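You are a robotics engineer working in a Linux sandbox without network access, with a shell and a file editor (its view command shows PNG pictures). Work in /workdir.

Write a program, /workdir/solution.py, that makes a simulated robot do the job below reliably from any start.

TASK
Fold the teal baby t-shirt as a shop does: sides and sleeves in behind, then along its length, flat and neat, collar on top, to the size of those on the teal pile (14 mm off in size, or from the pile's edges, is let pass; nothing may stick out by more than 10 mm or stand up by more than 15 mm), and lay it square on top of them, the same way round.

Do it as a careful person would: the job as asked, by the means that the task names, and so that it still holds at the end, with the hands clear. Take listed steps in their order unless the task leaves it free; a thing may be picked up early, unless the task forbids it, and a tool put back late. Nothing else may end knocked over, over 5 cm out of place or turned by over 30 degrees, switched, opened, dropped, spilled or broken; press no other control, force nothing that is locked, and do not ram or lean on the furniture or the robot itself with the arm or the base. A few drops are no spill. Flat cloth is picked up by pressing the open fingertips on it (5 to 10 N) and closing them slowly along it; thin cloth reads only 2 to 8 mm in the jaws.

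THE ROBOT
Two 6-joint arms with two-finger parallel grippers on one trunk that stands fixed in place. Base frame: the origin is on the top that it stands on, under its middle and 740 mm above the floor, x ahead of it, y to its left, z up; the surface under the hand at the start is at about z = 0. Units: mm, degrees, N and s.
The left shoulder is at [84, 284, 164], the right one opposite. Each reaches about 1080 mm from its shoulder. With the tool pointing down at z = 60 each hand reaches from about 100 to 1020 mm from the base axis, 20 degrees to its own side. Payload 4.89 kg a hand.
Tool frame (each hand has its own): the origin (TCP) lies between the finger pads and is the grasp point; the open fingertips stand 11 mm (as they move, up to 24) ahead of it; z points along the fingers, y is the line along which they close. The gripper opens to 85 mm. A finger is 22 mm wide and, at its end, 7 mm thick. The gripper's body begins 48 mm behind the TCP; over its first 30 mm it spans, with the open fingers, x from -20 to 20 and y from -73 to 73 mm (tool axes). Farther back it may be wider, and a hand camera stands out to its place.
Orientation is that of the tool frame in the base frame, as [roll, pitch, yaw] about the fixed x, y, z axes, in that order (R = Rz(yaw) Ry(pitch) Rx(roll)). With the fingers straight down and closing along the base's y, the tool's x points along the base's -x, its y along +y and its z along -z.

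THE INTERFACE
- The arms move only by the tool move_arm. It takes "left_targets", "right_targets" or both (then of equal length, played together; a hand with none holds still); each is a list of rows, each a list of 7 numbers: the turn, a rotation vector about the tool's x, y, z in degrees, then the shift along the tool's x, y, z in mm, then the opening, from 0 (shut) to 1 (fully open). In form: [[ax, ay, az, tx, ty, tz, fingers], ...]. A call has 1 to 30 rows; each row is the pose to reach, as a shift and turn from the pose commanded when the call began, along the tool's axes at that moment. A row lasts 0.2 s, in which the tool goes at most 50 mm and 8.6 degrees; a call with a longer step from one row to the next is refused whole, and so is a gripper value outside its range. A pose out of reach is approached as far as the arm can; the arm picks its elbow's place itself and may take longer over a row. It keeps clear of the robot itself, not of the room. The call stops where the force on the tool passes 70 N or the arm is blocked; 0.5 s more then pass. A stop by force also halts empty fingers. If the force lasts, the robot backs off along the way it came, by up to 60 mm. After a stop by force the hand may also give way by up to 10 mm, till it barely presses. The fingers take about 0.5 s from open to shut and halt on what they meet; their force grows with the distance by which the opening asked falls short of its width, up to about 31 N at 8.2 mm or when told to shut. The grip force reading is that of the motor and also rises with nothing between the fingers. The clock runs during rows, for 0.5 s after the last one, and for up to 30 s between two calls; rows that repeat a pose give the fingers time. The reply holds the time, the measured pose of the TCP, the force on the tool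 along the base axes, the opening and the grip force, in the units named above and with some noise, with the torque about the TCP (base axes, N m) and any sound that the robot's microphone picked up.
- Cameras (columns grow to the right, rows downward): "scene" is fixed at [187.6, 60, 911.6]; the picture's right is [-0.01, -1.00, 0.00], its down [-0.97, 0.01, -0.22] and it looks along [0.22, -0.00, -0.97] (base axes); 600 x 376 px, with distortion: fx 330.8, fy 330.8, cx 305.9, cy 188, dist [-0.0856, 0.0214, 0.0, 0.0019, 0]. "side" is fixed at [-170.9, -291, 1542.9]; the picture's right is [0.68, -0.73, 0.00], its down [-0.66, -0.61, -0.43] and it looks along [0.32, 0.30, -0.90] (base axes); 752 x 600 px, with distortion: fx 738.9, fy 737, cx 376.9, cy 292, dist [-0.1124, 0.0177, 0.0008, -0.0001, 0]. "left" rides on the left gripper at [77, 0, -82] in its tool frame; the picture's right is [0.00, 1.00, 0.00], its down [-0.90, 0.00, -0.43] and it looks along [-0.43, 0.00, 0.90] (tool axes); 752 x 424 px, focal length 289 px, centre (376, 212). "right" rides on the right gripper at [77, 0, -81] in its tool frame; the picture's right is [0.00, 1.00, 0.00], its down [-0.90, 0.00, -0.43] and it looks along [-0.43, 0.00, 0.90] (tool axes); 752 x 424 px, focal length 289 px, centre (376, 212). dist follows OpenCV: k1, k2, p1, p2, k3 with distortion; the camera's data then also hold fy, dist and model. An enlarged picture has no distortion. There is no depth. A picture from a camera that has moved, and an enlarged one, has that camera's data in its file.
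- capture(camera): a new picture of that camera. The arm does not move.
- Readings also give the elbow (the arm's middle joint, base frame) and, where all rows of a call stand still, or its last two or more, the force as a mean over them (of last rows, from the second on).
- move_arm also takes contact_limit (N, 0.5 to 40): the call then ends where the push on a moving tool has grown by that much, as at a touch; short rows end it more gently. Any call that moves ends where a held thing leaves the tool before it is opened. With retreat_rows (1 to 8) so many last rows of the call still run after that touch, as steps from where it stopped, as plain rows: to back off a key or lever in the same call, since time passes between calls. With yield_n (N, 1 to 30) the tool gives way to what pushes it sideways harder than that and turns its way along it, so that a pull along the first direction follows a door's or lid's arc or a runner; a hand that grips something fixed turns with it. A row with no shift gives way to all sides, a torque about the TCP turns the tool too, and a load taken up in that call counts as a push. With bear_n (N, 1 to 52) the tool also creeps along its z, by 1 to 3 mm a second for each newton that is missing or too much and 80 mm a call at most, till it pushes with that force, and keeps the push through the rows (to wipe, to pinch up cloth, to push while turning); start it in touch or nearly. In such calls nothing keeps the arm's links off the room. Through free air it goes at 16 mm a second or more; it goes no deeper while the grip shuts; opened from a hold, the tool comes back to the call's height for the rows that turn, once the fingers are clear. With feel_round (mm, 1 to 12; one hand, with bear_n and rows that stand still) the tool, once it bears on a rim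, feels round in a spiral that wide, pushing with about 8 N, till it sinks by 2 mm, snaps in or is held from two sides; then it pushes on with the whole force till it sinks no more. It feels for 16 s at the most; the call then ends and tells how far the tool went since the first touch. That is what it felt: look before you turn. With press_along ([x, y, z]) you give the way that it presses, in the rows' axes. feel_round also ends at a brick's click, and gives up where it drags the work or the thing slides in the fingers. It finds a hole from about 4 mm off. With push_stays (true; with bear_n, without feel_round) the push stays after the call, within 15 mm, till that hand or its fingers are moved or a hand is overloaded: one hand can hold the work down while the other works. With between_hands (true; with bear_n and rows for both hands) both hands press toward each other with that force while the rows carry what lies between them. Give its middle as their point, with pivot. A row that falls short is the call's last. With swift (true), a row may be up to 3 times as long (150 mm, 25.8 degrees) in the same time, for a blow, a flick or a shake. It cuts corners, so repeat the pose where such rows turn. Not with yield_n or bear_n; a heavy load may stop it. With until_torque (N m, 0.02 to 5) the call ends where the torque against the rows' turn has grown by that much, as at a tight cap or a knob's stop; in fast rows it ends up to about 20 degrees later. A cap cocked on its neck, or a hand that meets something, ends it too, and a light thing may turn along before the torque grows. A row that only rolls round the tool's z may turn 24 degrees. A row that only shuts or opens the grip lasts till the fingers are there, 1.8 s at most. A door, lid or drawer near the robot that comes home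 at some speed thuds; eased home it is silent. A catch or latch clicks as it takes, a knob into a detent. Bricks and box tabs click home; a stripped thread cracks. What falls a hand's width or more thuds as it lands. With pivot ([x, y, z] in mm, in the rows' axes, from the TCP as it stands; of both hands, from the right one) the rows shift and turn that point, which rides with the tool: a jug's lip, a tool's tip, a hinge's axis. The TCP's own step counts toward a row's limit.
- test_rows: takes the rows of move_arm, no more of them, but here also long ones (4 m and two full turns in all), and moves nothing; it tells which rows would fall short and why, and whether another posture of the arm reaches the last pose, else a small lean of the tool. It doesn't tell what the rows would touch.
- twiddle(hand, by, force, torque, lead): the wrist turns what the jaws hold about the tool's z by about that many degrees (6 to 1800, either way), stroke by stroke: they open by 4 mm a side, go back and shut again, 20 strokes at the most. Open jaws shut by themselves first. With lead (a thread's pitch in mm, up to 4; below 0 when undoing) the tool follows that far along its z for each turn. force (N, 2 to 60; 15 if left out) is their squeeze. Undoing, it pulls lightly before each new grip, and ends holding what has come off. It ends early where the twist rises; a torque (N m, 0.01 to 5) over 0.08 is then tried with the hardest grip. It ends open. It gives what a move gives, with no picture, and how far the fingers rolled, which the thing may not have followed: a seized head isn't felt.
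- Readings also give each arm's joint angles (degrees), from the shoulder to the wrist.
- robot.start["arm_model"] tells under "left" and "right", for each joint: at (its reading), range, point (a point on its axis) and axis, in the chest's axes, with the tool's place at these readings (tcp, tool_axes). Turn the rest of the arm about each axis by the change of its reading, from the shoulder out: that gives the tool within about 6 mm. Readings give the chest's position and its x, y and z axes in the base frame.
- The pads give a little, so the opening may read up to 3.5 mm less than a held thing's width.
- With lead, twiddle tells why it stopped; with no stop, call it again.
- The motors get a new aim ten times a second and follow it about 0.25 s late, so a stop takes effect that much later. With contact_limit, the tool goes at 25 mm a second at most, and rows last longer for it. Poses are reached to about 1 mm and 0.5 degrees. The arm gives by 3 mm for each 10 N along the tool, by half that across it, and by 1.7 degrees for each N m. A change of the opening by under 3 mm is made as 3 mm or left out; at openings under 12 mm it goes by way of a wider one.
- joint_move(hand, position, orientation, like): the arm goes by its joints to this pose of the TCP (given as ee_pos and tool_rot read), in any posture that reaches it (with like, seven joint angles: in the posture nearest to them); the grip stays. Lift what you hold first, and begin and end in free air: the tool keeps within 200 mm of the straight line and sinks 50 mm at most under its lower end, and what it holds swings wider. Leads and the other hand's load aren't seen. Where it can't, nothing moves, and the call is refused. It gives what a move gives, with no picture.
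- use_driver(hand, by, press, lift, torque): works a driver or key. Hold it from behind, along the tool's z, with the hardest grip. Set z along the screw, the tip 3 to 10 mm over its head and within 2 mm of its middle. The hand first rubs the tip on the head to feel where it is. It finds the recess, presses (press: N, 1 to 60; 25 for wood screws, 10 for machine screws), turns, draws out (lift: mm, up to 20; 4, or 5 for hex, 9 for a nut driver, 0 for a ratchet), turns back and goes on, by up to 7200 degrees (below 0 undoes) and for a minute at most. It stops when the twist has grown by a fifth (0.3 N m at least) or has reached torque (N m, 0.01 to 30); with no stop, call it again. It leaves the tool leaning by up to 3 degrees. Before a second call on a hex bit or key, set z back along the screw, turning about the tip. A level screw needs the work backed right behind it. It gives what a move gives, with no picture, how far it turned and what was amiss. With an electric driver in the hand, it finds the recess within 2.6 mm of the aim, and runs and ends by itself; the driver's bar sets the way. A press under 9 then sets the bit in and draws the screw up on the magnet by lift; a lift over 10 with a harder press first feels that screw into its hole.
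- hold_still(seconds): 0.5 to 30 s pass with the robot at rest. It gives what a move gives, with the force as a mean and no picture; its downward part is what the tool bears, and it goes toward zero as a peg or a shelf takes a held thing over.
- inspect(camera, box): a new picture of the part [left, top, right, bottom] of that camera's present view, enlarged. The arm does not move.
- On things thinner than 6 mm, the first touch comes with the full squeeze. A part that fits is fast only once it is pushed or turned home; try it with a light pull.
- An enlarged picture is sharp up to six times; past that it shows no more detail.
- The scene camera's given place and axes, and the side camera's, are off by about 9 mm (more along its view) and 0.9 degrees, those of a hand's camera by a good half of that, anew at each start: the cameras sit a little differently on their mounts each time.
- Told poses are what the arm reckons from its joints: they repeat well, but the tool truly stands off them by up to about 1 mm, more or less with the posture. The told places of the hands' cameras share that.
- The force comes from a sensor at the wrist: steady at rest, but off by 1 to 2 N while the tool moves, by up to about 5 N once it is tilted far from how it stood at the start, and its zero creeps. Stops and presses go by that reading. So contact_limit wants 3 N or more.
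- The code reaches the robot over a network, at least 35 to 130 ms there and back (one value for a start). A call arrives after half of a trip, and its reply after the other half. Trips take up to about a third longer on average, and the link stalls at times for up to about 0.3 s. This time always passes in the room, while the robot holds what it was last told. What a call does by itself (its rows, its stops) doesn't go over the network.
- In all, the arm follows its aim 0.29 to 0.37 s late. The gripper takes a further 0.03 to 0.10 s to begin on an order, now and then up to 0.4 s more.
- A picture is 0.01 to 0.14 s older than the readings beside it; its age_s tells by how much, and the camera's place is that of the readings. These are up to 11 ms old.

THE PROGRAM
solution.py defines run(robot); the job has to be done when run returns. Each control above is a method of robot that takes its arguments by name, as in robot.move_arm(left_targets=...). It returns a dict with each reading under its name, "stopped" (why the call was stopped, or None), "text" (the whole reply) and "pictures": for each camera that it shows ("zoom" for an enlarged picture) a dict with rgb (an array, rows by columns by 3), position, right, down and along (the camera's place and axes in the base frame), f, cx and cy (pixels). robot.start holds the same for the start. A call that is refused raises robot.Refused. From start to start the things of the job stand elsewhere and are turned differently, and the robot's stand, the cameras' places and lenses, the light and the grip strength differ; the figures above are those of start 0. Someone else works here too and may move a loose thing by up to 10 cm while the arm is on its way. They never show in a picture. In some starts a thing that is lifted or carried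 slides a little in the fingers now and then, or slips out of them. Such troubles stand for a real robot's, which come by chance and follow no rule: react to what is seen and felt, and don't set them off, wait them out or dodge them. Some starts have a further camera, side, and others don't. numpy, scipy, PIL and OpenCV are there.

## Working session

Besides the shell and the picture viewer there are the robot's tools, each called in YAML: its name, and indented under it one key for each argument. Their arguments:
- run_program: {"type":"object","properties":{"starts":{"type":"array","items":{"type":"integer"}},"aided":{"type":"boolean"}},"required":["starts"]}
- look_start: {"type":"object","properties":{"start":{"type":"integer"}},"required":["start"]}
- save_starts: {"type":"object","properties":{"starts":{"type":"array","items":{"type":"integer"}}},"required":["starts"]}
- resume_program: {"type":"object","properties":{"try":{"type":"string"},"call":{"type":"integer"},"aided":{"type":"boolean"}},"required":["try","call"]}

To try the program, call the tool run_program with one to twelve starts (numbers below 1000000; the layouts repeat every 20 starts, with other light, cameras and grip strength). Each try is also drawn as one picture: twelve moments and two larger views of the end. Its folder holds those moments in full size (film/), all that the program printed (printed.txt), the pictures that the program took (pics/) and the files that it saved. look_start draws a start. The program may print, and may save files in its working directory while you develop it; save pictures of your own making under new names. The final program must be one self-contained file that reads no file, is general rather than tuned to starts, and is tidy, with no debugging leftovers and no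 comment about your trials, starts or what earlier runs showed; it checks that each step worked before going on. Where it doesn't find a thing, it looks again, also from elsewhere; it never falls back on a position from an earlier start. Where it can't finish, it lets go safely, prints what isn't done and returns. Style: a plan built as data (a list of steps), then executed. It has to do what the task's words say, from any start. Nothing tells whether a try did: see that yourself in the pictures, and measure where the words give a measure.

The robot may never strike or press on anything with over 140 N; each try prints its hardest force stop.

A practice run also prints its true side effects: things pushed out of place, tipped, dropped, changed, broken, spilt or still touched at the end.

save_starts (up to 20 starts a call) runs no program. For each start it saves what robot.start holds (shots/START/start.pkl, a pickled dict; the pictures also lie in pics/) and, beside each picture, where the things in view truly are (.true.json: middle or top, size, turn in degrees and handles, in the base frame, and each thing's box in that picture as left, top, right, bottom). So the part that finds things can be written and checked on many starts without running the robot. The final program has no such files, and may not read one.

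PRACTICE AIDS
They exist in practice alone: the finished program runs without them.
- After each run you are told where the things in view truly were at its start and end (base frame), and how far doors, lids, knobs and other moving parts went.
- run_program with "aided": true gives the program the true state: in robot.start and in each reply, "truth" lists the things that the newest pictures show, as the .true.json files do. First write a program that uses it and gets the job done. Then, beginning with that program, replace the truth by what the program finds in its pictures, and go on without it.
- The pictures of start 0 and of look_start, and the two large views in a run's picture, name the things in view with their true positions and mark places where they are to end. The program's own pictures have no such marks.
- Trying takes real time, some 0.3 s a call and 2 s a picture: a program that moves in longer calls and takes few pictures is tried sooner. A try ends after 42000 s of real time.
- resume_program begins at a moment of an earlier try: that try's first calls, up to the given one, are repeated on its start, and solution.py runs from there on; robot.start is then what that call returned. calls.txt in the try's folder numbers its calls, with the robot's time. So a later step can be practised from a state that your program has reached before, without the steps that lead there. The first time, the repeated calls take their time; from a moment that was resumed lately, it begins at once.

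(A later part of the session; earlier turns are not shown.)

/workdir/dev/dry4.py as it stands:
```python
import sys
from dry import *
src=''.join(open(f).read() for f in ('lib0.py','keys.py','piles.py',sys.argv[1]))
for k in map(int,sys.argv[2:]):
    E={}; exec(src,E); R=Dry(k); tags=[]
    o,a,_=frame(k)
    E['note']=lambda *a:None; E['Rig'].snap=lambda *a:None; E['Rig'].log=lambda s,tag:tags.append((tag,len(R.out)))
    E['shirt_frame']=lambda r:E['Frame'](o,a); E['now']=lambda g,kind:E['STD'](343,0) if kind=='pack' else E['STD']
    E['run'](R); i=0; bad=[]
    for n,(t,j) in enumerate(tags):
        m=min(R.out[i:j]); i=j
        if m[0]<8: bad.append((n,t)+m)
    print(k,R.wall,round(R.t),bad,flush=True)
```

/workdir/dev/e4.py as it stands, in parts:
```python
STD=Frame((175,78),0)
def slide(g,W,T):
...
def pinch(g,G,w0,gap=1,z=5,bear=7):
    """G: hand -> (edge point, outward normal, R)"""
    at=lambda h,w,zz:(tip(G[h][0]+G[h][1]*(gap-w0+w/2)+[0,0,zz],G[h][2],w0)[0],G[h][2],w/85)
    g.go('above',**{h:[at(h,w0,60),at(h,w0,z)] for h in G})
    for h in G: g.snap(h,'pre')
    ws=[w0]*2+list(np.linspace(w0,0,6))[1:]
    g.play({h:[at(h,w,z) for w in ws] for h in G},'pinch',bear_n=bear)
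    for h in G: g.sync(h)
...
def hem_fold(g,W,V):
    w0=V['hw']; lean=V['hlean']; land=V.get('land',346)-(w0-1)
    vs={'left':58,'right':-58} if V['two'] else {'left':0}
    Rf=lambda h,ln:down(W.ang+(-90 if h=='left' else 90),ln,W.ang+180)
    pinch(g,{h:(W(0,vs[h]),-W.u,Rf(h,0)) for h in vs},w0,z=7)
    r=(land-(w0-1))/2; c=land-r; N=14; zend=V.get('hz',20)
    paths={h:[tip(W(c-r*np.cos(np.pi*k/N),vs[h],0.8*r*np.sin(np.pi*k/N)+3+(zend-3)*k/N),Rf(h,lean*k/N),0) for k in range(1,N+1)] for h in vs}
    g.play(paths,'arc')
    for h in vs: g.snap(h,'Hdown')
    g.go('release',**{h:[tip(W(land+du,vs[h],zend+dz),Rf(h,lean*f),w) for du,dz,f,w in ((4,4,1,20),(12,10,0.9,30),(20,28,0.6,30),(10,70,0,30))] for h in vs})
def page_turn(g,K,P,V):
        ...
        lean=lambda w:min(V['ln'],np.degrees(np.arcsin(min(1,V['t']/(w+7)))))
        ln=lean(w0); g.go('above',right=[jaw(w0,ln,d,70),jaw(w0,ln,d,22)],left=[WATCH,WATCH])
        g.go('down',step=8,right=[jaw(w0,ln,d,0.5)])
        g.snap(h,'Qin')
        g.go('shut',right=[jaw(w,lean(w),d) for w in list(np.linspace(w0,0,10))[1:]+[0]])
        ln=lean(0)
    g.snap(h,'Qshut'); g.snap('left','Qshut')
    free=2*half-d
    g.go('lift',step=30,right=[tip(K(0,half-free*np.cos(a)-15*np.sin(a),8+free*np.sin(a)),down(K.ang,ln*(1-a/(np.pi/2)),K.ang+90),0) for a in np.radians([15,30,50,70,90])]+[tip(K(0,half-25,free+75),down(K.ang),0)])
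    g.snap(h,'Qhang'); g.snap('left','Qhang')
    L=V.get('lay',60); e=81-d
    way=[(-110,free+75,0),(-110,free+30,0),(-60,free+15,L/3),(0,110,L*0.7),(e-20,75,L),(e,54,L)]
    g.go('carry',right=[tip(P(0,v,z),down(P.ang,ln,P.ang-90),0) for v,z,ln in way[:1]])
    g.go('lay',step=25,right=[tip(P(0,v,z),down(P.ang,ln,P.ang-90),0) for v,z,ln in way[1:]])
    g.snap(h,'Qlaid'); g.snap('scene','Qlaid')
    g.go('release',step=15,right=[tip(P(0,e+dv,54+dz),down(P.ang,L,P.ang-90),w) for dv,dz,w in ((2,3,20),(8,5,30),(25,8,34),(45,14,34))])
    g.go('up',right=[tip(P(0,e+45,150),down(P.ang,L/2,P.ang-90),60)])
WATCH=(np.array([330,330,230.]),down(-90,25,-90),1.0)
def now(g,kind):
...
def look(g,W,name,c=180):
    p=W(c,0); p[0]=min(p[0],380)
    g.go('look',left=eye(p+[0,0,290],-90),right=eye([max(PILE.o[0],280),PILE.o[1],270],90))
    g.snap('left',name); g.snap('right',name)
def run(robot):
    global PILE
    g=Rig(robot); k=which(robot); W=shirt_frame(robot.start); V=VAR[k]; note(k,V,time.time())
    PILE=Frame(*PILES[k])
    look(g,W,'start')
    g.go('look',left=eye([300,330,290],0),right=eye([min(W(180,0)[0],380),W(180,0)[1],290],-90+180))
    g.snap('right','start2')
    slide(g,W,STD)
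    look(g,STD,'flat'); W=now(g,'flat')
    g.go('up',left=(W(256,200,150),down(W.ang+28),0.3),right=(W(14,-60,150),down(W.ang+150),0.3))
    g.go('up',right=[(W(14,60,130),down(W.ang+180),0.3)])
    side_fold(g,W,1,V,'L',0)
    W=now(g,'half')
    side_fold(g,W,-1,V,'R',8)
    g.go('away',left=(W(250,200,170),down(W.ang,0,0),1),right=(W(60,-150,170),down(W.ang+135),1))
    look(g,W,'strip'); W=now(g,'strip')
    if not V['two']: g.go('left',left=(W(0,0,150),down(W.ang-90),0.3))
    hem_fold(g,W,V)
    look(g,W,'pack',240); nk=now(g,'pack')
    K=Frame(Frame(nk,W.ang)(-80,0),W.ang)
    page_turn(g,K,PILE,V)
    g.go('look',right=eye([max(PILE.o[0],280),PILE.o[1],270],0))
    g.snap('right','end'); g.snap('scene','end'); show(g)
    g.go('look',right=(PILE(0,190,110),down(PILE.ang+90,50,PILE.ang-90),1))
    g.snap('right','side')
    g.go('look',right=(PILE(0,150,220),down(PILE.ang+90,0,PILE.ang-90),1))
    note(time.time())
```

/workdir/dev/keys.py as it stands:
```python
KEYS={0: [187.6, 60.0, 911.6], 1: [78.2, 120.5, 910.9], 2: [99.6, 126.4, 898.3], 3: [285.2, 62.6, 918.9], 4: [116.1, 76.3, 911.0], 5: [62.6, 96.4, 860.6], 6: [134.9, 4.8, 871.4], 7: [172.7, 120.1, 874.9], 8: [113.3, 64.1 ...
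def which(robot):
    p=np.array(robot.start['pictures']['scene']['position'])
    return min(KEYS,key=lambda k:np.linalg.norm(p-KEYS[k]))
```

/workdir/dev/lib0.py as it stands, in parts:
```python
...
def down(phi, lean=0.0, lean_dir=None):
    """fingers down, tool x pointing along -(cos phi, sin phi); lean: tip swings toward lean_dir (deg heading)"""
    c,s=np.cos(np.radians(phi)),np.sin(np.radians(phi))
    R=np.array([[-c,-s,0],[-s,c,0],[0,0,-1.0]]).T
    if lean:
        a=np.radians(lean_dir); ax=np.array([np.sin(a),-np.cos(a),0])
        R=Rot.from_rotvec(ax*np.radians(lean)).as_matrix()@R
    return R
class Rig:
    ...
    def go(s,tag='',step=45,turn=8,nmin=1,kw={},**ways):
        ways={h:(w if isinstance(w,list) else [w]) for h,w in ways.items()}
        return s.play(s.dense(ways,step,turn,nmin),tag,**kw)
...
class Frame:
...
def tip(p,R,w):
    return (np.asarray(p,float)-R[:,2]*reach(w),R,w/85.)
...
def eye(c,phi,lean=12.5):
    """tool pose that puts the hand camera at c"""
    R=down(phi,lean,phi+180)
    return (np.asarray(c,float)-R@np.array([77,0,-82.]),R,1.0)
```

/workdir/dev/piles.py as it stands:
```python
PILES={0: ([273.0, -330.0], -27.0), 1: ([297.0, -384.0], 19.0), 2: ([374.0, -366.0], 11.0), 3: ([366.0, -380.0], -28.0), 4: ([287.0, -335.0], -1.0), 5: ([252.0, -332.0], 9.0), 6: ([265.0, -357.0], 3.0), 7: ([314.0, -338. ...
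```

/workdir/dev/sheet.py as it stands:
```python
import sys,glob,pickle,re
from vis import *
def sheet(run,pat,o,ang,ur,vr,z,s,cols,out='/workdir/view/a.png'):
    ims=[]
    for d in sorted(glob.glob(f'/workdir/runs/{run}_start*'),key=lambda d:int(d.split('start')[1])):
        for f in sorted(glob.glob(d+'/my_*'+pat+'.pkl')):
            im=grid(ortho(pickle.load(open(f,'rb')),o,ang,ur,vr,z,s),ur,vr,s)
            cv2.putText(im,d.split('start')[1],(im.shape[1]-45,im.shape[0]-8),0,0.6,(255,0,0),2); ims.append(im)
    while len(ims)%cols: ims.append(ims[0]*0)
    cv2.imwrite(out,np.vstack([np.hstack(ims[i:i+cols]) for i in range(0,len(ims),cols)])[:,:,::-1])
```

View /workdir/view/a.png

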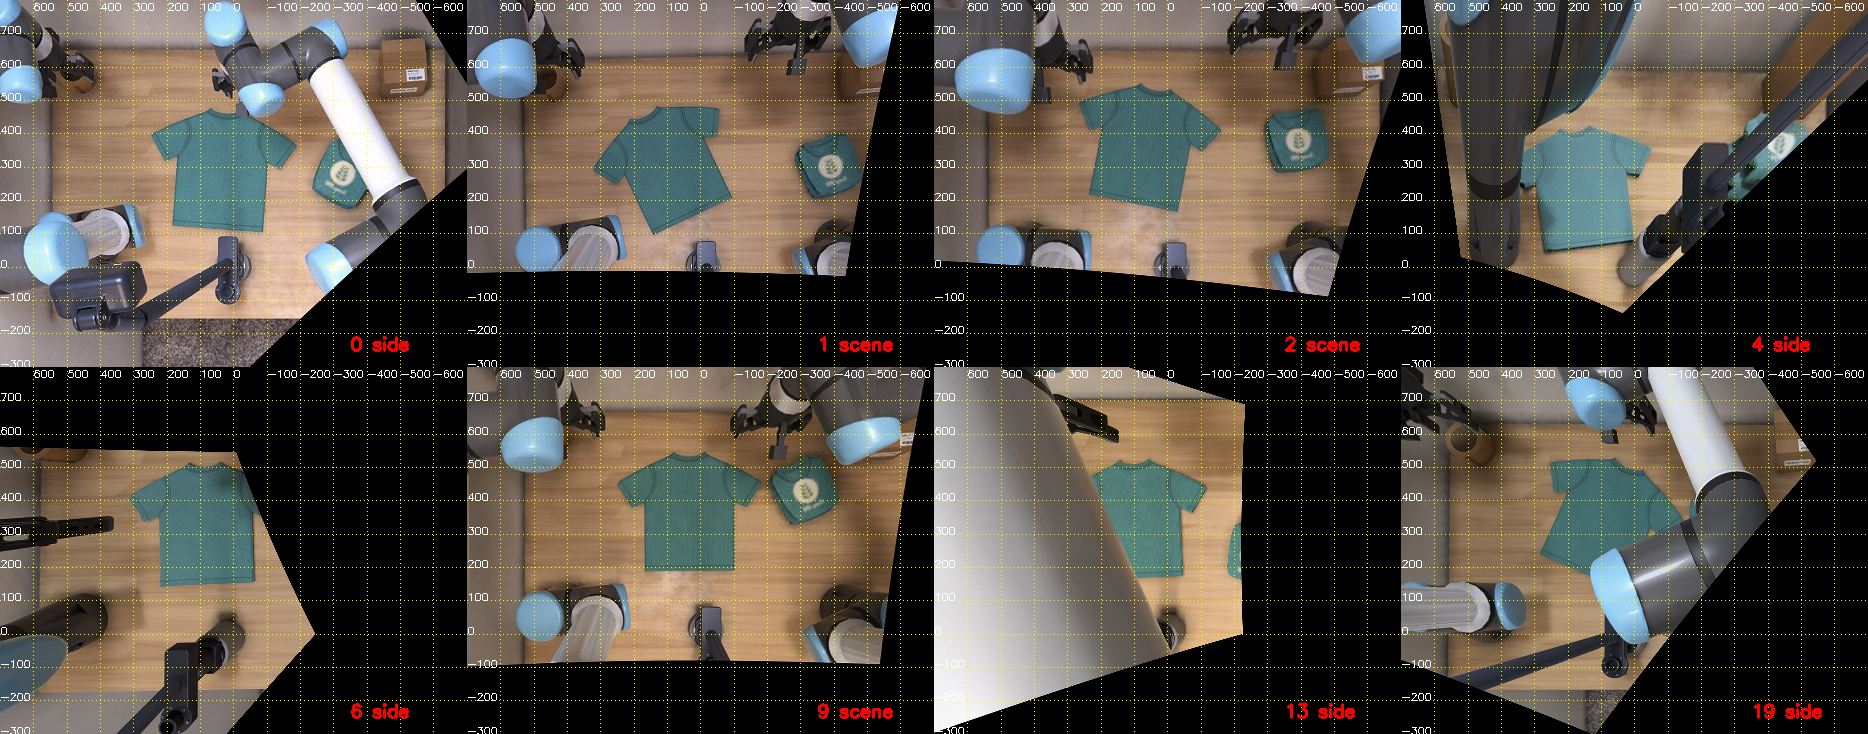

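```bash
cd /workdir/dev; python3 - <<'E'
s=open('e4.py').read()
s=s.replace("STD=Frame((175,78),0)","STD=Frame((178,64),0)")
s=s.replace("""    g.go('lift',step=30,right=[tip(K(0,half-free*np.cos(a)-15*np.sin(a),8+free*np.sin(a)),down(K.ang,ln*(1-a/(np.pi/2)),K.ang+90),0) for a in np.radians([15,30,50,70,90])]+[tip(K(0,half-25,free+75),down(K.ang),0)])""",
"""    g.go('lift',step=30,right=[tip(K(-30*np.sin(a),half-free*np.cos(a)-40*np.sin(a),8+free*np.sin(a)),down(K.ang,ln*(1-a/(np.pi/2)),K.ang+90),0) for a in np.radians([15,30,50,70,90])]+[tip(K(-70,-40,free+65),down(K.ang,25,K.ang-90),0)])""")
s=s.replace("way=[(-110,free+75,0),(-110,free+30,0),(-60,free+15,L/3),(0,110,L*0.7),(e-20,75,L),(e,54,L)]","way=[(-85,free+65,35),(-85,free+30,35),(-50,free+10,40),(0,110,L*0.85),(e-20,75,L),(e,54,L)]")
s=s.replace("""    if not V['two']: g.go('left',left=(W(0,0,150),down(W.ang-90),0.3))\n""","""    if not V['two']: g.go('left',left=WATCH)\n    else: g.go('left',left=(W(90,58,100),down(W.ang-90),0.3))\n""")
s=s.replace("else {'left':0}","else {'right':0}")
s=s.replace("g.go('look',left=eye(p+[0,0,290],-90),right=eye([max(PILE.o[0],280),PILE.o[1],270],90))","g.go('look',left=eye([max(p[0],320),min(p[1],110),270],-90),right=eye([np.clip(PILE.o[0],280,380),min(PILE.o[1],-250),250],90))")
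s=s.replace("right=eye([min(W(180,0)[0],380),W(180,0)[1],290],-90+180))","right=eye([340,min(W(180,0)[1],20),270],60))")
s=s.replace("left=eye([300,330,290],0)","left=eye([300,330,250],0)")
s=s.replace("WATCH=(np.array([330,330,230.]),down(-90,25,-90),1.0)","WATCH=(np.array([400,300,170.]),down(-90,25,-90),1.0)")
open('e4.py','w').write(s)
E
python3 dry4.py e4.py 0 1 2 3 4 5 > /tmp/a.txt & python3 dry4.py e4.py 6 7 9 11 16 19; wait; cat /tmp/a.txt
```

```text
6 650.0 76 [(19, 'above', 5, 'lelbow-lwall', '7/10'), (21, 'arc', 7, 'lelbow-lwall', '3/14'), (24, 'above', 7, 'lw1-lwall', '13/14'), (25, 'down', 7, 'lw1-lwall', '1/3'), (26, 'shut', 7, 'lw1-lwall', '1/10'), (27, 'lift', 7, 'lw1-lwall', '1/14'), (28, 'carry', 7, 'lw1-lwall', '1/11'), (29, 'lay', 7, 'lw1-lwall', '1/12'), (30, 'release', 7, 'lw1-lwall', '1/6'), (31, 'up', 7, 'lw1-lwall', '1/4'), (32, 'look', 7, 'lw1-lwall', '1/4'), (33, 'look', 7, 'lw1-lwall', '1/13'), (34, 'look', 7, 'lw1-lwall', '1/7')]
7 750.0 78 [(19, 'above', 6, 'lelbow-lwall', '7/10'), (24, 'above', 7, 'lw1-lwall', '13/14'), (25, 'down', 7, 'lw1-lwall', '1/3'), (26, 'shut', 7, 'lw1-lwall', '1/11'), (27, 'lift', 7, 'lw1-lwall', '1/14'), (28, 'carry', 7, 'lw1-lwall', '1/10'), (29, 'lay', 7, 'lw1-lwall', '1/12'), (30, 'release', 7, 'lw1-lwall', '1/6'), (31, 'up', 7, 'lw1-lwall', '1/4'), (32, 'look', 7, 'lw1-lwall', '1/5'), (33, 'look', 7, 'lw1-lwall', '1/14'), (34, 'look', 7, 'lw1-lwall', '1/7')]
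9 650.0 78 [(0, 'look', -3, 'lw3-shelf', '1/12'), (19, 'above', 1, 'lelbow-lwall', '7/9'), (28, 'watch', 7, 'lw1-lwall', '5/5'), (29, 'lift', 7, 'lw1-lwall', '1/14'), (30, 'carry', 7, 'lw1-lwall', '1/9'), (31, 'lay', 7, 'lw1-lwall', '1/12'), (32, 'release', 7, 'lw1-lwall', '1/6'), (33, 'up', 7, 'lw1-lwall', '1/4'), (34, 'look', 7, 'lw1-lwall', '1/6'), (35, 'look', 7, 'lw1-lwall', '1/15'), (36, 'look', 7, 'lw1-lwall', '1/7')]
11 650.0 76 [(0, 'look', -2, 'lw2-shelf', '1/12'), (18, 'left', 7, 'lw1-lwall', '7/7'), (19, 'above', 7, 'lw1-lwall', '1/9'), (20, 'pinch', 7, 'lw1-lwall', '1/7'), (21, 'arc', 7, 'lw1-lwall', '1/14'), (22, 'release', 7, 'lw1-lwall', '1/4'), (24, 'above', 7, 'lw1-lwall', '13/14'), (25, 'down', 7, 'lw1-lwall', '1/3'), (26, 'shut', 7, 'lw1-lwall', '1/10'), (27, 'lift', 7, 'lw1-lwall', '1/14'), (28, 'carry', 7, 'lw1-lwall', '1/9'), (29, 'lay', 7, 'lw1-lwall', '1/12'), (30, 'release', 7, 'lw1-lwall', '1/6'), (31, 'up', 7, 'lw1-lwall', '1/4'), (32, 'look', 7, 'lw1-lwall', '1/4'), (33, 'look', 7, 'lw1-lwall', '1/11'), (34, 'look', 7, 'lw1-lwall', '1/7')]
16 700.0 76 [(19, 'above', 6, 'lelbow-lwall', '5/8'), (21, 'arc', 7, 'lelbow-lwall', '3/14'), (24, 'above', 7, 'lw1-lwall', '13/14'), (25, 'down', 7, 'lw1-lwall', '1/3'), (26, 'shut', 7, 'lw1-lwall', '1/11'), (27, 'lift', 7, 'lw1-lwall', '1/14'), (28, 'carry', 7, 'lw1-lwall', '1/8'), (29, 'lay', 7, 'lw1-lwall', '1/12'), (30, 'release', 7, 'lw1-lwall', '1/6'), (31, 'up', 7, 'lw1-lwall', '1/4'), (32, 'look', 7, 'lw1-lwall', '1/5'), (33, 'look', 7, 'lw1-lwall', '1/15'), (34, 'look', 7, 'lw1-lwall', '1/7')]
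19 650.0 78 [(0, 'look', -3, 'lw3-shelf', '1/12'), (19, 'above', 7, 'lelbow-lwall', '5/8'), (28, 'watch', 7, 'lw1-lwall', '5/5'), (29, 'lift', 7, 'lw1-lwall', '1/14'), (30, 'carry', 7, 'lw1-lwall', '1/9'), (31, 'lay', 7, 'lw1-lwall', '1/12'), (32, 'release', 7, 'lw1-lwall', '1/6'), (33, 'up', 7, 'lw1-lwall', '1/4'), (34, 'look', 7, 'lw1-lwall', '1/4'), (35, 'look', 7, 'lw1-lwall', '1/12'), (36, 'look', 7, 'lw1-lwall', '1/7')]
0 650.0 76 [(19, 'above', 1, 'lelbow-lwall', '7/9'), (24, 'above', 7, 'lw1-lwall', '13/14'), (25, 'down', 7, 'lw1-lwall', '1/3'), (26, 'shut', 7, 'lw1-lwall', '1/10'), (27, 'lift', 7, 'lw1-lwall', '1/14'), (28, 'carry', 7, 'lw1-lwall', '1/10'), (29, 'lay', 7, 'lw1-lwall', '1/12'), (30, 'release', 7, 'lw1-lwall', '1/6'), (31, 'up', 7, 'lw1-lwall', '1/4'), (32, 'look', 7, 'lw1-lwall', '1/5'), (33, 'look', 7, 'lw1-lwall', '1/10'), (34, 'look', 7, 'lw1-lwall', '1/7')]
1 650.0 78 [(0, 'look', -1, 'rw3-shelf', '1/12'), (18, 'left', 7, 'lw1-lwall', '7/7'), (19, 'above', 7, 'lw1-lwall', '1/12'), (20, 'pinch', 7, 'lw1-lwall', '1/7'), (21, 'arc', 7, 'lw1-lwall', '1/14'), (22, 'release', 7, 'lw1-lwall', '1/4'), (24, 'above', 7, 'lw1-lwall', '13/14'), (25, 'down', 7, 'lw1-lwall', '1/3'), (26, 'shut', 7, 'lw1-lwall', '1/11'), (27, 'lift', 7, 'lw1-lwall', '1/14'), (28, 'carry', 7, 'lw1-lwall', '1/11'), (29, 'lay', 7, 'lw1-lwall', '1/12'), (30, 'release', 7, 'lw1-lwall', '1/6'), (31, 'up', 7, 'lw1-lwall', '1/4'), (32, 'look', 7, 'lw1-lwall', '1/5'), (33, 'look', 7, 'lw1-lwall', '1/15'), (34, 'look', 7, 'lw1-lwall', '1/7')]
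2 650.0 79 [(0, 'look', -6, 'rw2-shelf', '1/12'), (19, 'above', 0, 'lelbow-lwall', '9/11'), (21, 'arc', 7, 'lelbow-lwall', '3/14'), (28, 'watch', 7, 'lw1-lwall', '5/5'), (29, 'lift', 7, 'lw1-lwall', '1/14'), (30, 'carry', 7, 'lw1-lwall', '1/11'), (31, 'lay', 7, 'lw1-lwall', '1/12'), (32, 'release', 7, 'lw1-lwall', '1/6'), (33, 'up', 7, 'lw1-lwall', '1/4'), (34, 'look', 7, 'lw1-lwall', '1/5'), (35, 'look', 7, 'lw1-lwall', '1/14'), (36, 'look', 7, 'lw1-lwall', '1/7')]
3 750.0 77 [(19, 'above', 2, 'lelbow-lwall', '9/11'), (24, 'above', 7, 'lw1-lwall', '13/14'), (25, 'down', 7, 'lw1-lwall', '1/3'), (26, 'shut', 7, 'lw1-lwall', '1/10'), (27, 'lift', 7, 'lw1-lwall', '1/14'), (28, 'carry', 7, 'lw1-lwall', '1/11'), (29, 'lay', 7, 'lw1-lwall', '1/12'), (30, 'release', 7, 'lw1-lwall', '1/6'), (31, 'up', 7, 'lw1-lwall', '1/4'), (32, 'look', 7, 'lw1-lwall', '1/5'), (33, 'look', 7, 'lw1-lwall', '1/9'), (34, 'look', 7, 'lw1-lwall', '1/7')]
4 600.0 77 [(19, 'above', 1, 'lelbow-lwall', '7/9'), (24, 'above', 7, 'lw1-lwall', '13/14'), (25, 'down', 7, 'lw1-lwall', '1/3'), (26, 'shut', 7, 'lw1-lwall', '1/11'), (27, 'lift', 7, 'lw1-lwall', '1/14'), (28, 'carry', 7, 'lw1-lwall', '1/10'), (29, 'lay', 7, 'lw1-lwall', '1/12'), (30, 'release', 7, 'lw1-lwall', '1/6'), (31, 'up', 7, 'lw1-lwall', '1/4'), (32, 'look', 7, 'lw1-lwall', '1/4'), (33, 'look', 7, 'lw1-lwall', '1/12'), (34, 'look', 7, 'lw1-lwall', '1/7')]
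5 650.0 79 [(18, 'left', 7, 'lw1-lwall', '7/7'), (19, 'above', 7, 'lw1-lwall', '1/10'), (20, 'pinch', 7, 'lw1-lwall', '1/7'), (21, 'arc', 7, 'lw1-lwall', '1/14'), (22, 'release', 7, 'lw1-lwall', '1/4'), (28, 'watch', 7, 'lw1-lwall', '5/5'), (29, 'lift', 7, 'lw1-lwall', '1/14'), (30, 'carry', 7, 'lw1-lwall', '1/10'), (31, 'lay', 7, 'lw1-lwall', '1/12'), (32, 'release', 7, 'lw1-lwall', '1/6'), (33, 'up', 7, 'lw1-lwall', '1/4'), (34, 'look', 7, 'lw1-lwall', '1/5'), (35, 'look', 7, 'lw1-lwall', '1/14'), (36, 'look', 7, 'lw1-lwall', '1/7')]
```

```bash
cd /workdir/dev; sed -i 's/WATCH=(np.array(\[400,300,170.\])/WATCH=(np.array([400,275,170.])/; s/\[at(h,w0,60),at(h,w0,z)\]/[at(h,w0,44),at(h,w0,z)]/' e4.py; sed -i 's/if m\[0\]<8: bad.append((n,t)+m)/if m[0]<8 and (not bad or bad[-1][2:4]!=m[:2]): bad.append((n,t)+m)/' dry4.py; cat lib0.py keys.py piles.py e4.py > ../solution.py; python3 dry4.py e4.py 2
```

```text
2 650.0 79 [(0, 'look', -6, 'rw2-shelf', '1/12'), (21, 'arc', 7, 'lelbow-lwall', '3/14')]
```

run_program:
  starts: [0,1,2,3,4,5,6,7,9,11,16,19]
  aided: true

```text
start 0: the program ran to its end; ended at 95 s after 70 calls; force stops 0; side effects: none; picture: runs/006_start0/film.png
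truly, at the start (base frame, mm): teal baby t-shirt middle [295.0, 38.0, 2.0], its own corners (two of the hem, then the upper outer ends) [[103.0, -84.0, 2.0], [123.0, 185.0, 5.0], [397.0, 240.0, 3.0], [367.0, -177.0, 3.0]], the middle of its top edge [455.0, 26.0, 2.0], 100% lying open; parcel tape middle [567.0, 460.0, 24.0], turned -86.0 degrees; ribbon spool middle [563.0, 332.0, 573.0], turned -80.0 degrees; twine ball middle [550.0, -122.0, 597.0], turned -95.0 degrees; twine ball middle [548.0, -24.0, 597.0], turned -87.0 degrees; twine ball middle [548.0, -214.0, 597.0], turned -92.0 degrees; ribbon spool middle [564.0, 213.0, 573.0], turned -100.0 degrees; ribbon spool middle [561.0, 86.0, 573.0], turned -83.0 degrees; folded teal baby t-shirt middle [273.0, -330.0, 30.0], turned -117.0 degrees; folded teal baby t-shirt middle [271.0, -327.0, 10.0], turned -120.0 degrees
truly, at the end (base frame, mm): teal baby t-shirt middle [255.0, -295.0, 44.0], its own corners (two of the hem, then the upper outer ends) [[281.0, -351.0, 53.0], [295.0, -268.0, 55.0], [221.0, -116.0, 3.0], [213.0, -345.0, 42.0]], the middle of its top edge [358.0, -274.0, 33.0], 41% lying open; folded teal baby t-shirt middle [273.0, -330.0, 30.0], turned -117.0 degrees; folded teal baby t-shirt middle [271.0, -327.0, 10.0], turned -120.0 degrees; parcel tape middle [567.0, 460.0, 24.0], turned -86.0 degrees; parcel middle [562.0, -490.0, 50.0], turned -86.0 degrees; twine ball middle [548.0, -214.0, 597.0], turned -92.0 degrees; ribbon spool middle [563.0, 332.0, 573.0], turned -80.0 degrees; twine ball middle [550.0, -122.0, 597.0], turned -95.0 degrees; ribbon spool middle [564.0, 213.0, 573.0], turned -100.0 degrees

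start 1: the program ran to its end; ended at 95 s after 68 calls; force stops 0; side effects: none; picture: runs/006_start1/film.png
truly, at the start (base frame, mm): teal baby t-shirt middle [316.0, 100.0, 2.0], its own corners (two of the hem, then the upper outer ends) [[206.0, -97.0, 2.0], [95.0, 148.0, 5.0], [310.0, 327.0, 3.0], [482.0, -54.0, 3.0]], the middle of its top edge [463.0, 167.0, 2.0], 100% lying open; parcel tape middle [567.0, 460.0, 24.0], turned -86.0 degrees; folded teal baby t-shirt middle [297.0, -384.0, 30.0], turned -71.0 degrees; folded teal baby t-shirt middle [293.0, -376.0, 10.0], turned -74.0 degrees
truly, at the end (base frame, mm): teal baby t-shirt middle [303.0, -387.0, 60.0], its own corners (two of the hem, then the upper outer ends) [[335.0, -393.0, 76.0], [266.0, -381.0, 47.0], [422.0, -407.0, 25.0], [280.0, -449.0, 80.0]], the middle of its top edge [374.0, -363.0, 60.0], 23% lying open; folded teal baby t-shirt middle [297.0, -384.0, 30.0], turned -71.0 degrees; folded teal baby t-shirt middle [293.0, -376.0, 10.0], turned -74.0 degrees; parcel tape middle [567.0, 460.0, 24.0], turned -86.0 degrees; parcel middle [562.0, -490.0, 50.0], turned -86.0 degrees

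start 2: the program ran to its end; ended at 94 s after 72 calls; force stops 0; side effects: none; picture: runs/006_start2/film.png
truly, at the start (base frame, mm): teal baby t-shirt middle [366.0, 76.0, 2.0], its own corners (two of the hem, then the upper outer ends) [[162.0, -21.0, 2.0], [214.0, 243.0, 5.0], [493.0, 265.0, 3.0], [413.0, -146.0, 3.0]], the middle of its top edge [524.0, 46.0, 2.0], 100% lying open; folded teal baby t-shirt middle [374.0, -366.0, 30.0], turned -79.0 degrees; folded teal baby t-shirt middle [371.0, -358.0, 10.0], turned -82.0 degrees; parcel tape middle [567.0, 460.0, 24.0], turned -86.0 degrees
truly, at the end (base frame, mm): teal baby t-shirt middle [352.0, 50.0, 5.0], its own corners (two of the hem, then the upper outer ends) [[174.0, -59.0, 2.0], [174.0, 119.0, 15.0], [421.0, 40.0, 19.0], [434.0, -111.0, 1.0]], the middle of its top edge [512.0, 61.0, 2.0], 75% lying open; folded teal baby t-shirt middle [374.0, -365.0, 30.0], turned -79.0 degrees; folded teal baby t-shirt middle [371.0, -357.0, 10.0], turned -82.0 degrees; parcel tape middle [567.0, 460.0, 24.0], turned -86.0 degrees; parcel middle [562.0, -490.0, 50.0], turned -86.0 degrees

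start 3: the program ran to its end; ended at 89 s after 70 calls; force stops 0; side effects: baby tee is still touched; picture: runs/006_start3/film.png
truly, at the start (base frame, mm): teal baby t-shirt middle [402.0, 82.0, 2.0], its own corners (two of the hem, then the upper outer ends) [[190.0, 4.0, 2.0], [266.0, 262.0, 5.0], [546.0, 257.0, 3.0], [427.0, -144.0, 3.0]], the middle of its top edge [557.0, 36.0, 2.0], 100% lying open; ribbon spool middle [663.0, 332.0, 573.0], turned -80.0 degrees; ribbon spool middle [664.0, 213.0, 573.0], turned -100.0 degrees; parcel tape middle [667.0, 460.0, 24.0], turned -86.0 degrees; twine ball middle [650.0, -122.0, 597.0], turned -95.0 degrees; twine ball middle [648.0, -214.0, 597.0], turned -92.0 degrees; twine ball middle [648.0, -24.0, 597.0], turned -87.0 degrees; ribbon spool middle [661.0, 86.0, 573.0], turned -83.0 degrees; folded teal baby t-shirt middle [366.0, -380.0, 30.0], turned -118.0 degrees; folded teal baby t-shirt middle [364.0, -377.0, 10.0], turned -120.0 degrees; parcel middle [662.0, -490.0, 50.0], turned -86.0 degrees
truly, at the end (base frame, mm): teal baby t-shirt middle [462.0, 317.0, 34.0], its own corners (two of the hem, then the upper outer ends) [[430.0, 285.0, 49.0], [451.0, 327.0, 84.0], [476.0, 238.0, 5.0], [417.0, 344.0, 45.0]], the middle of its top edge [445.0, 311.0, 18.0], 18% lying open; folded teal baby t-shirt middle [367.0, -379.0, 30.0], turned -118.0 degrees; folded teal baby t-shirt middle [364.0, -377.0, 10.0], turned -120.0 degrees; parcel tape middle [667.0, 460.0, 24.0], turned -86.0 degrees; parcel middle [662.0, -490.0, 50.0], turned -86.0 degrees; twine ball middle [648.0, -214.0, 597.0], turned -92.0 degrees

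start 4: the program ran to its end; ended at 92 s after 70 calls; force stops 0; side effects: none; picture: runs/006_start4/film.png
truly, at the start (base frame, mm): teal baby t-shirt middle [242.0, 160.0, 2.0], its own corners (two of the hem, then the upper outer ends) [[80.0, 2.0, 2.0], [43.0, 269.0, 5.0], [300.0, 380.0, 3.0], [357.0, -35.0, 3.0]], the middle of its top edge [401.0, 182.0, 2.0], 100% lying open; parcel tape middle [517.0, 510.0, 24.0], turned -86.0 degrees; ribbon spool middle [513.0, 382.0, 573.0], turned -80.0 degrees; ribbon spool middle [514.0, 263.0, 573.0], turned -100.0 degrees; twine ball middle [498.0, 26.0, 597.0], turned -87.0 degrees; twine ball middle [501.0, -72.0, 597.0], turned -95.0 degrees; ribbon spool middle [511.0, 136.0, 573.0], turned -83.0 degrees; folded teal baby t-shirt middle [287.0, -335.0, 30.0], turned -91.0 degrees; twine ball middle [498.0, -163.0, 597.0], turned -92.0 degrees; folded teal baby t-shirt middle [284.0, -334.0, 10.0], turned -94.0 degrees
truly, at the end (base frame, mm): teal baby t-shirt middle [286.0, -316.0, 52.0], its own corners (two of the hem, then the upper outer ends) [[226.0, -254.0, 17.0], [280.0, -207.0, 19.0], [354.0, -253.0, 44.0], [268.0, -394.0, 67.0]], the middle of its top edge [355.0, -349.0, 66.0], 29% lying open; folded teal baby t-shirt middle [287.0, -335.0, 30.0], turned -91.0 degrees; folded teal baby t-shirt middle [284.0, -334.0, 10.0], turned -94.0 degrees; parcel tape middle [517.0, 510.0, 24.0], turned -86.0 degrees; parcel middle [512.0, -440.0, 50.0], turned -86.0 degrees; ribbon spool middle [514.0, 263.0, 573.0], turned -100.0 degrees; ribbon spool middle [513.0, 382.0, 573.0], turned -80.0 degrees; twine ball middle [498.0, -163.0, 597.0], turned -92.0 degrees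; ribbon spool middle [511.0, 136.0, 573.0], turned -83.0 degrees; twine ball middle [501.0, -72.0, 597.0], turned -95.0 degrees

start 5: the program ran to its end; ended at 92 s after 70 calls; force stops 0; side effects: none; picture: runs/006_start5/film.png
truly, at the start (base frame, mm): teal baby t-shirt middle [342.0, 92.0, 2.0], its own corners (two of the hem, then the upper outer ends) [[200.0, -84.0, 2.0], [133.0, 177.0, 5.0], [376.0, 316.0, 3.0], [479.0, -89.0, 3.0]], the middle of its top edge [498.0, 132.0, 2.0], 100% lying open; parcel tape middle [567.0, 460.0, 24.0], turned -86.0 degrees; folded teal baby t-shirt middle [252.0, -332.0, 30.0], turned -81.0 degrees; folded teal baby t-shirt middle [250.0, -325.0, 10.0], turned -84.0 degrees
truly, at the end (base frame, mm): teal baby t-shirt middle [246.0, -346.0, 64.0], its own corners (two of the hem, then the upper outer ends) [[267.0, -354.0, 59.0], [224.0, -348.0, 56.0], [246.0, -323.0, 76.0], [227.0, -369.0, 109.0]], the middle of its top edge [320.0, -347.0, 42.0], 21% lying open; folded teal baby t-shirt middle [252.0, -331.0, 30.0], turned -81.0 degrees; folded teal baby t-shirt middle [250.0, -324.0, 10.0], turned -84.0 degrees

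start 6: the program ran to its end; ended at 89 s after 70 calls; force stops 0; side effects: none; picture: runs/006_start6/film.png
truly, at the start (base frame, mm): teal baby t-shirt middle [342.0, 63.0, 2.0], its own corners (two of the hem, then the upper outer ends) [[164.0, -78.0, 2.0], [155.0, 191.0, 5.0], [422.0, 275.0, 3.0], [436.0, -143.0, 3.0]], the middle of its top edge [502.0, 68.0, 2.0], 100% lying open; parcel tape middle [567.0, 460.0, 24.0], turned -86.0 degrees; twine ball middle [550.0, -122.0, 597.0], turned -95.0 degrees; folded teal baby t-shirt middle [265.0, -357.0, 30.0], turned -87.0 degrees; folded teal baby t-shirt middle [262.0, -354.0, 10.0], turned -90.0 degrees
truly, at the end (base frame, mm): teal baby t-shirt middle [270.0, -332.0, 54.0], its own corners (two of the hem, then the upper outer ends) [[204.0, -281.0, 10.0], [279.0, -217.0, 13.0], [340.0, -268.0, 40.0], [244.0, -409.0, 77.0]], the middle of its top edge [338.0, -362.0, 82.0], 28% lying open; folded teal baby t-shirt middle [265.0, -358.0, 30.0], turned -87.0 degrees; folded teal baby t-shirt middle [262.0, -355.0, 10.0], turned -90.0 degrees; parcel tape middle [567.0, 460.0, 24.0], turned -86.0 degrees; parcel middle [562.0, -490.0, 50.0], turned -86.0 degrees

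start 7: the program ran to its end; ended at 98 s after 70 calls; force stops 0; side effects: none; picture: runs/006_start7/film.png
truly, at the start (base frame, mm): teal baby t-shirt middle [404.0, 120.0, 2.0], its own corners (two of the hem, then the upper outer ends) [[187.0, 55.0, 2.0], [279.0, 308.0, 5.0], [558.0, 286.0, 3.0], [416.0, -107.0, 3.0]], the middle of its top edge [556.0, 65.0, 2.0], 100% lying open; parcel tape middle [667.0, 460.0, 24.0], turned -86.0 degrees; folded teal baby t-shirt middle [314.0, -338.0, 30.0], turned -81.0 degrees; folded teal baby t-shirt middle [312.0, -330.0, 10.0], turned -84.0 degrees
truly, at the end (base frame, mm): teal baby t-shirt middle [322.0, -328.0, 46.0], its own corners (two of the hem, then the upper outer ends) [[323.0, -274.0, 39.0], [259.0, -350.0, 72.0], [321.0, -191.0, 5.0], [367.0, -383.0, 47.0]], the middle of its top edge [383.0, -281.0, 33.0], 29% lying open; folded teal baby t-shirt middle [312.0, -330.0, 10.0], turned -84.0 degrees; folded teal baby t-shirt middle [298.0, -441.0, 25.0], turned -104.0 degrees; parcel tape middle [667.0, 460.0, 24.0], turned -86.0 degrees

start 9: the program ran to its end; ended at 92 s after 72 calls; force stops 0; side effects: none; picture: runs/006_start9/film.png
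truly, at the start (base frame, mm): teal baby t-shirt middle [353.0, 48.0, 2.0], its own corners (two of the hem, then the upper outer ends) [[172.0, -89.0, 2.0], [169.0, 180.0, 5.0], [438.0, 258.0, 3.0], [443.0, -160.0, 3.0]], the middle of its top edge [513.0, 50.0, 2.0], 100% lying open; folded teal baby t-shirt middle [413.0, -284.0, 30.0], turned -64.0 degrees; parcel tape middle [567.0, 460.0, 24.0], turned -86.0 degrees; folded teal baby t-shirt middle [408.0, -277.0, 10.0], turned -67.0 degrees
truly, at the end (base frame, mm): teal baby t-shirt middle [408.0, -259.0, 49.0], its own corners (two of the hem, then the upper outer ends) [[430.0, -250.0, 65.0], [386.0, -186.0, 47.0], [317.0, -148.0, 8.0], [377.0, -360.0, 44.0]], the middle of its top edge [490.0, -213.0, 24.0], 34% lying open; folded teal baby t-shirt middle [413.0, -284.0, 30.0], turned -64.0 degrees; folded teal baby t-shirt middle [408.0, -277.0, 10.0], turned -67.0 degrees; parcel tape middle [567.0, 460.0, 24.0], turned -86.0 degrees; parcel middle [562.0, -490.0, 50.0], turned -86.0 degrees

start 11: the program ran to its end; ended at 91 s after 68 calls; force stops 0; side effects: none; picture: runs/006_start11/film.png
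truly, at the start (base frame, mm): teal baby t-shirt middle [372.0, 94.0, 2.0], its own corners (two of the hem, then the upper outer ends) [[167.0, -3.0, 2.0], [219.0, 261.0, 5.0], [498.0, 282.0, 3.0], [417.0, -128.0, 3.0]], the middle of its top edge [529.0, 63.0, 2.0], 100% lying open; parcel tape middle [567.0, 460.0, 24.0], turned -86.0 degrees; folded teal baby t-shirt middle [189.0, -210.0, 30.0], turned -101.0 degrees; folded teal baby t-shirt middle [185.0, -214.0, 10.0], turned -103.0 degrees
truly, at the end (base frame, mm): teal baby t-shirt middle [207.0, -217.0, 52.0], its own corners (two of the hem, then the upper outer ends) [[207.0, -240.0, 74.0], [196.0, -188.0, 48.0], [310.0, -240.0, 4.0], [150.0, -256.0, 77.0]], the middle of its top edge [239.0, -230.0, 45.0], 24% lying open; folded teal baby t-shirt middle [185.0, -214.0, 10.0], turned -103.0 degrees; folded teal baby t-shirt middle [166.0, -254.0, 30.0], turned -120.0 degrees; parcel tape middle [567.0, 460.0, 24.0], turned -86.0 degrees

start 16: the program ran to its end; ended at 92 s after 70 calls; force stops 0; side effects: none; picture: runs/006_start16/film.png
truly, at the start (base frame, mm): teal baby t-shirt middle [345.0, 62.0, 2.0], its own corners (two of the hem, then the upper outer ends) [[145.0, -45.0, 2.0], [184.0, 222.0, 5.0], [462.0, 257.0, 3.0], [401.0, -157.0, 3.0]], the middle of its top edge [504.0, 39.0, 2.0], 100% lying open; folded teal baby t-shirt middle [288.0, -249.0, 30.0], turned -67.0 degrees; folded teal baby t-shirt middle [284.0, -242.0, 10.0], turned -70.0 degrees; parcel tape middle [617.0, 460.0, 24.0], turned -86.0 degrees; ribbon spool middle [613.0, 332.0, 573.0], turned -80.0 degrees; ribbon spool middle [614.0, 213.0, 573.0], turned -100.0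 degrees; twine ball middle [601.0, -121.0, 597.0], turned -95.0 degrees; twine ball middle [598.0, -213.0, 597.0], turned -92.0 degrees; twine ball middle [598.0, -24.0, 597.0], turned -87.0 degrees; ribbon spool middle [611.0, 86.0, 573.0], turned -83.0 degrees; parcel middle [612.0, -490.0, 50.0], turned -86.0 degrees
truly, at the end (base frame, mm): teal baby t-shirt middle [312.0, -225.0, 40.0], its own corners (two of the hem, then the upper outer ends) [[172.0, -244.0, 2.0], [265.0, -109.0, 14.0], [445.0, -202.0, 5.0], [270.0, -300.0, 52.0]], the middle of its top edge [339.0, -251.0, 75.0], 46% lying open; folded teal baby t-shirt middle [288.0, -249.0, 30.0], turned -67.0 degrees; folded teal baby t-shirt middle [284.0, -242.0, 10.0], turned -70.0 degrees; parcel tape middle [617.0, 460.0, 24.0], turned -86.0 degrees

start 19: the program ran to its end; ended at 98 s after 72 calls; force stops 0; side effects: none; picture: runs/006_start19/film.png
truly, at the start (base frame, mm): teal baby t-shirt middle [364.0, 77.0, 2.0], its own corners (two of the hem, then the upper outer ends) [[144.0, 25.0, 2.0], [251.0, 272.0, 5.0], [528.0, 234.0, 3.0], [362.0, -150.0, 3.0]], the middle of its top edge [512.0, 13.0, 2.0], 100% lying open; parcel tape middle [567.0, 460.0, 24.0], turned -86.0 degrees; folded teal baby t-shirt middle [334.0, -258.0, 30.0], turned -91.0 degrees; folded teal baby t-shirt middle [331.0, -257.0, 10.0], turned -93.0 degrees; ribbon spool middle [563.0, 332.0, 573.0], turned -80.0 degrees; ribbon spool middle [564.0, 213.0, 573.0], turned -100.0 degrees; twine ball middle [551.0, -121.0, 597.0], turned -95.0 degrees; twine ball middle [548.0, -24.0, 597.0], turned -87.0 degrees; twine ball middle [548.0, -213.0, 597.0], turned -92.0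 degrees; ribbon spool middle [561.0, 86.0, 573.0], turned -83.0 degrees; parcel middle [562.0, -490.0, 50.0], turned -86.0 degrees
truly, at the end (base frame, mm): teal baby t-shirt middle [350.0, 89.0, 14.0], its own corners (two of the hem, then the upper outer ends) [[227.0, -52.0, 6.0], [174.0, 138.0, 15.0], [387.0, 164.0, 9.0], [377.0, 32.0, 2.0]], the middle of its top edge [485.0, 101.0, 20.0], 48% lying open; folded teal baby t-shirt middle [334.0, -258.0, 30.0], turned -91.0 degrees; folded teal baby t-shirt middle [331.0, -257.0, 10.0], turned -93.0 degrees; parcel tape middle [567.0, 460.0, 24.0], turned -86.0 degrees; twine ball middle [551.0, -121.0, 597.0], turned -95.0 degrees; twine ball middle [548.0, -24.0, 597.0], turned -87.0 degrees; ribbon spool middle [563.0, 332.0, 573.0], turned -80.0 degrees; ribbon spool middle [564.0, 213.0, 573.0], turned -100.0 degrees; twine ball middle [548.0, -213.0, 597.0], turned -92.0 degrees
```

```bash
cd /workdir/dev; ls ../runs/006_start0 | grep png | tr '\n' ' '; python3 - <<'E'
from sheet import *
sheet('006','strip_left',(178,64),0,(-40,400),(-170,170),6,1.1,6)
E
```

```text
film.png my_01_start_left.png my_02_start_right.png my_03_start2_right.png my_04_flat_left.png my_05_flat_right.png my_06_flat_scene.png my_07_pre_left.png my_08_pre_right.png my_09_Ldown_left.png my_10_Ldown_right.png my_11_half_scene.png my_12_pre_left.png my_13_pre_right.png my_14_Rdown_left.png my_15_Rdown_right.png my_16_strip_left.png my_17_strip_right.png my_18_strip_scene.png my_19_pre_left.png my_20_pre_right.png my_21_Hdown_left.png my_22_Hdown_right.png my_23_pack_left.png my_24_pack_right.png my_25_pack_scene.png my_26_Qin_right.png my_27_Qshut_right.png my_28_Qshut_left.png my_29_Qhang_right.png my_30_Qhang_left.png my_31_Qlaid_right.png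 my_32_Qlaid_scene.png my_33_end_right.png my_34_end_scene.png my_35_side_right.png 
```

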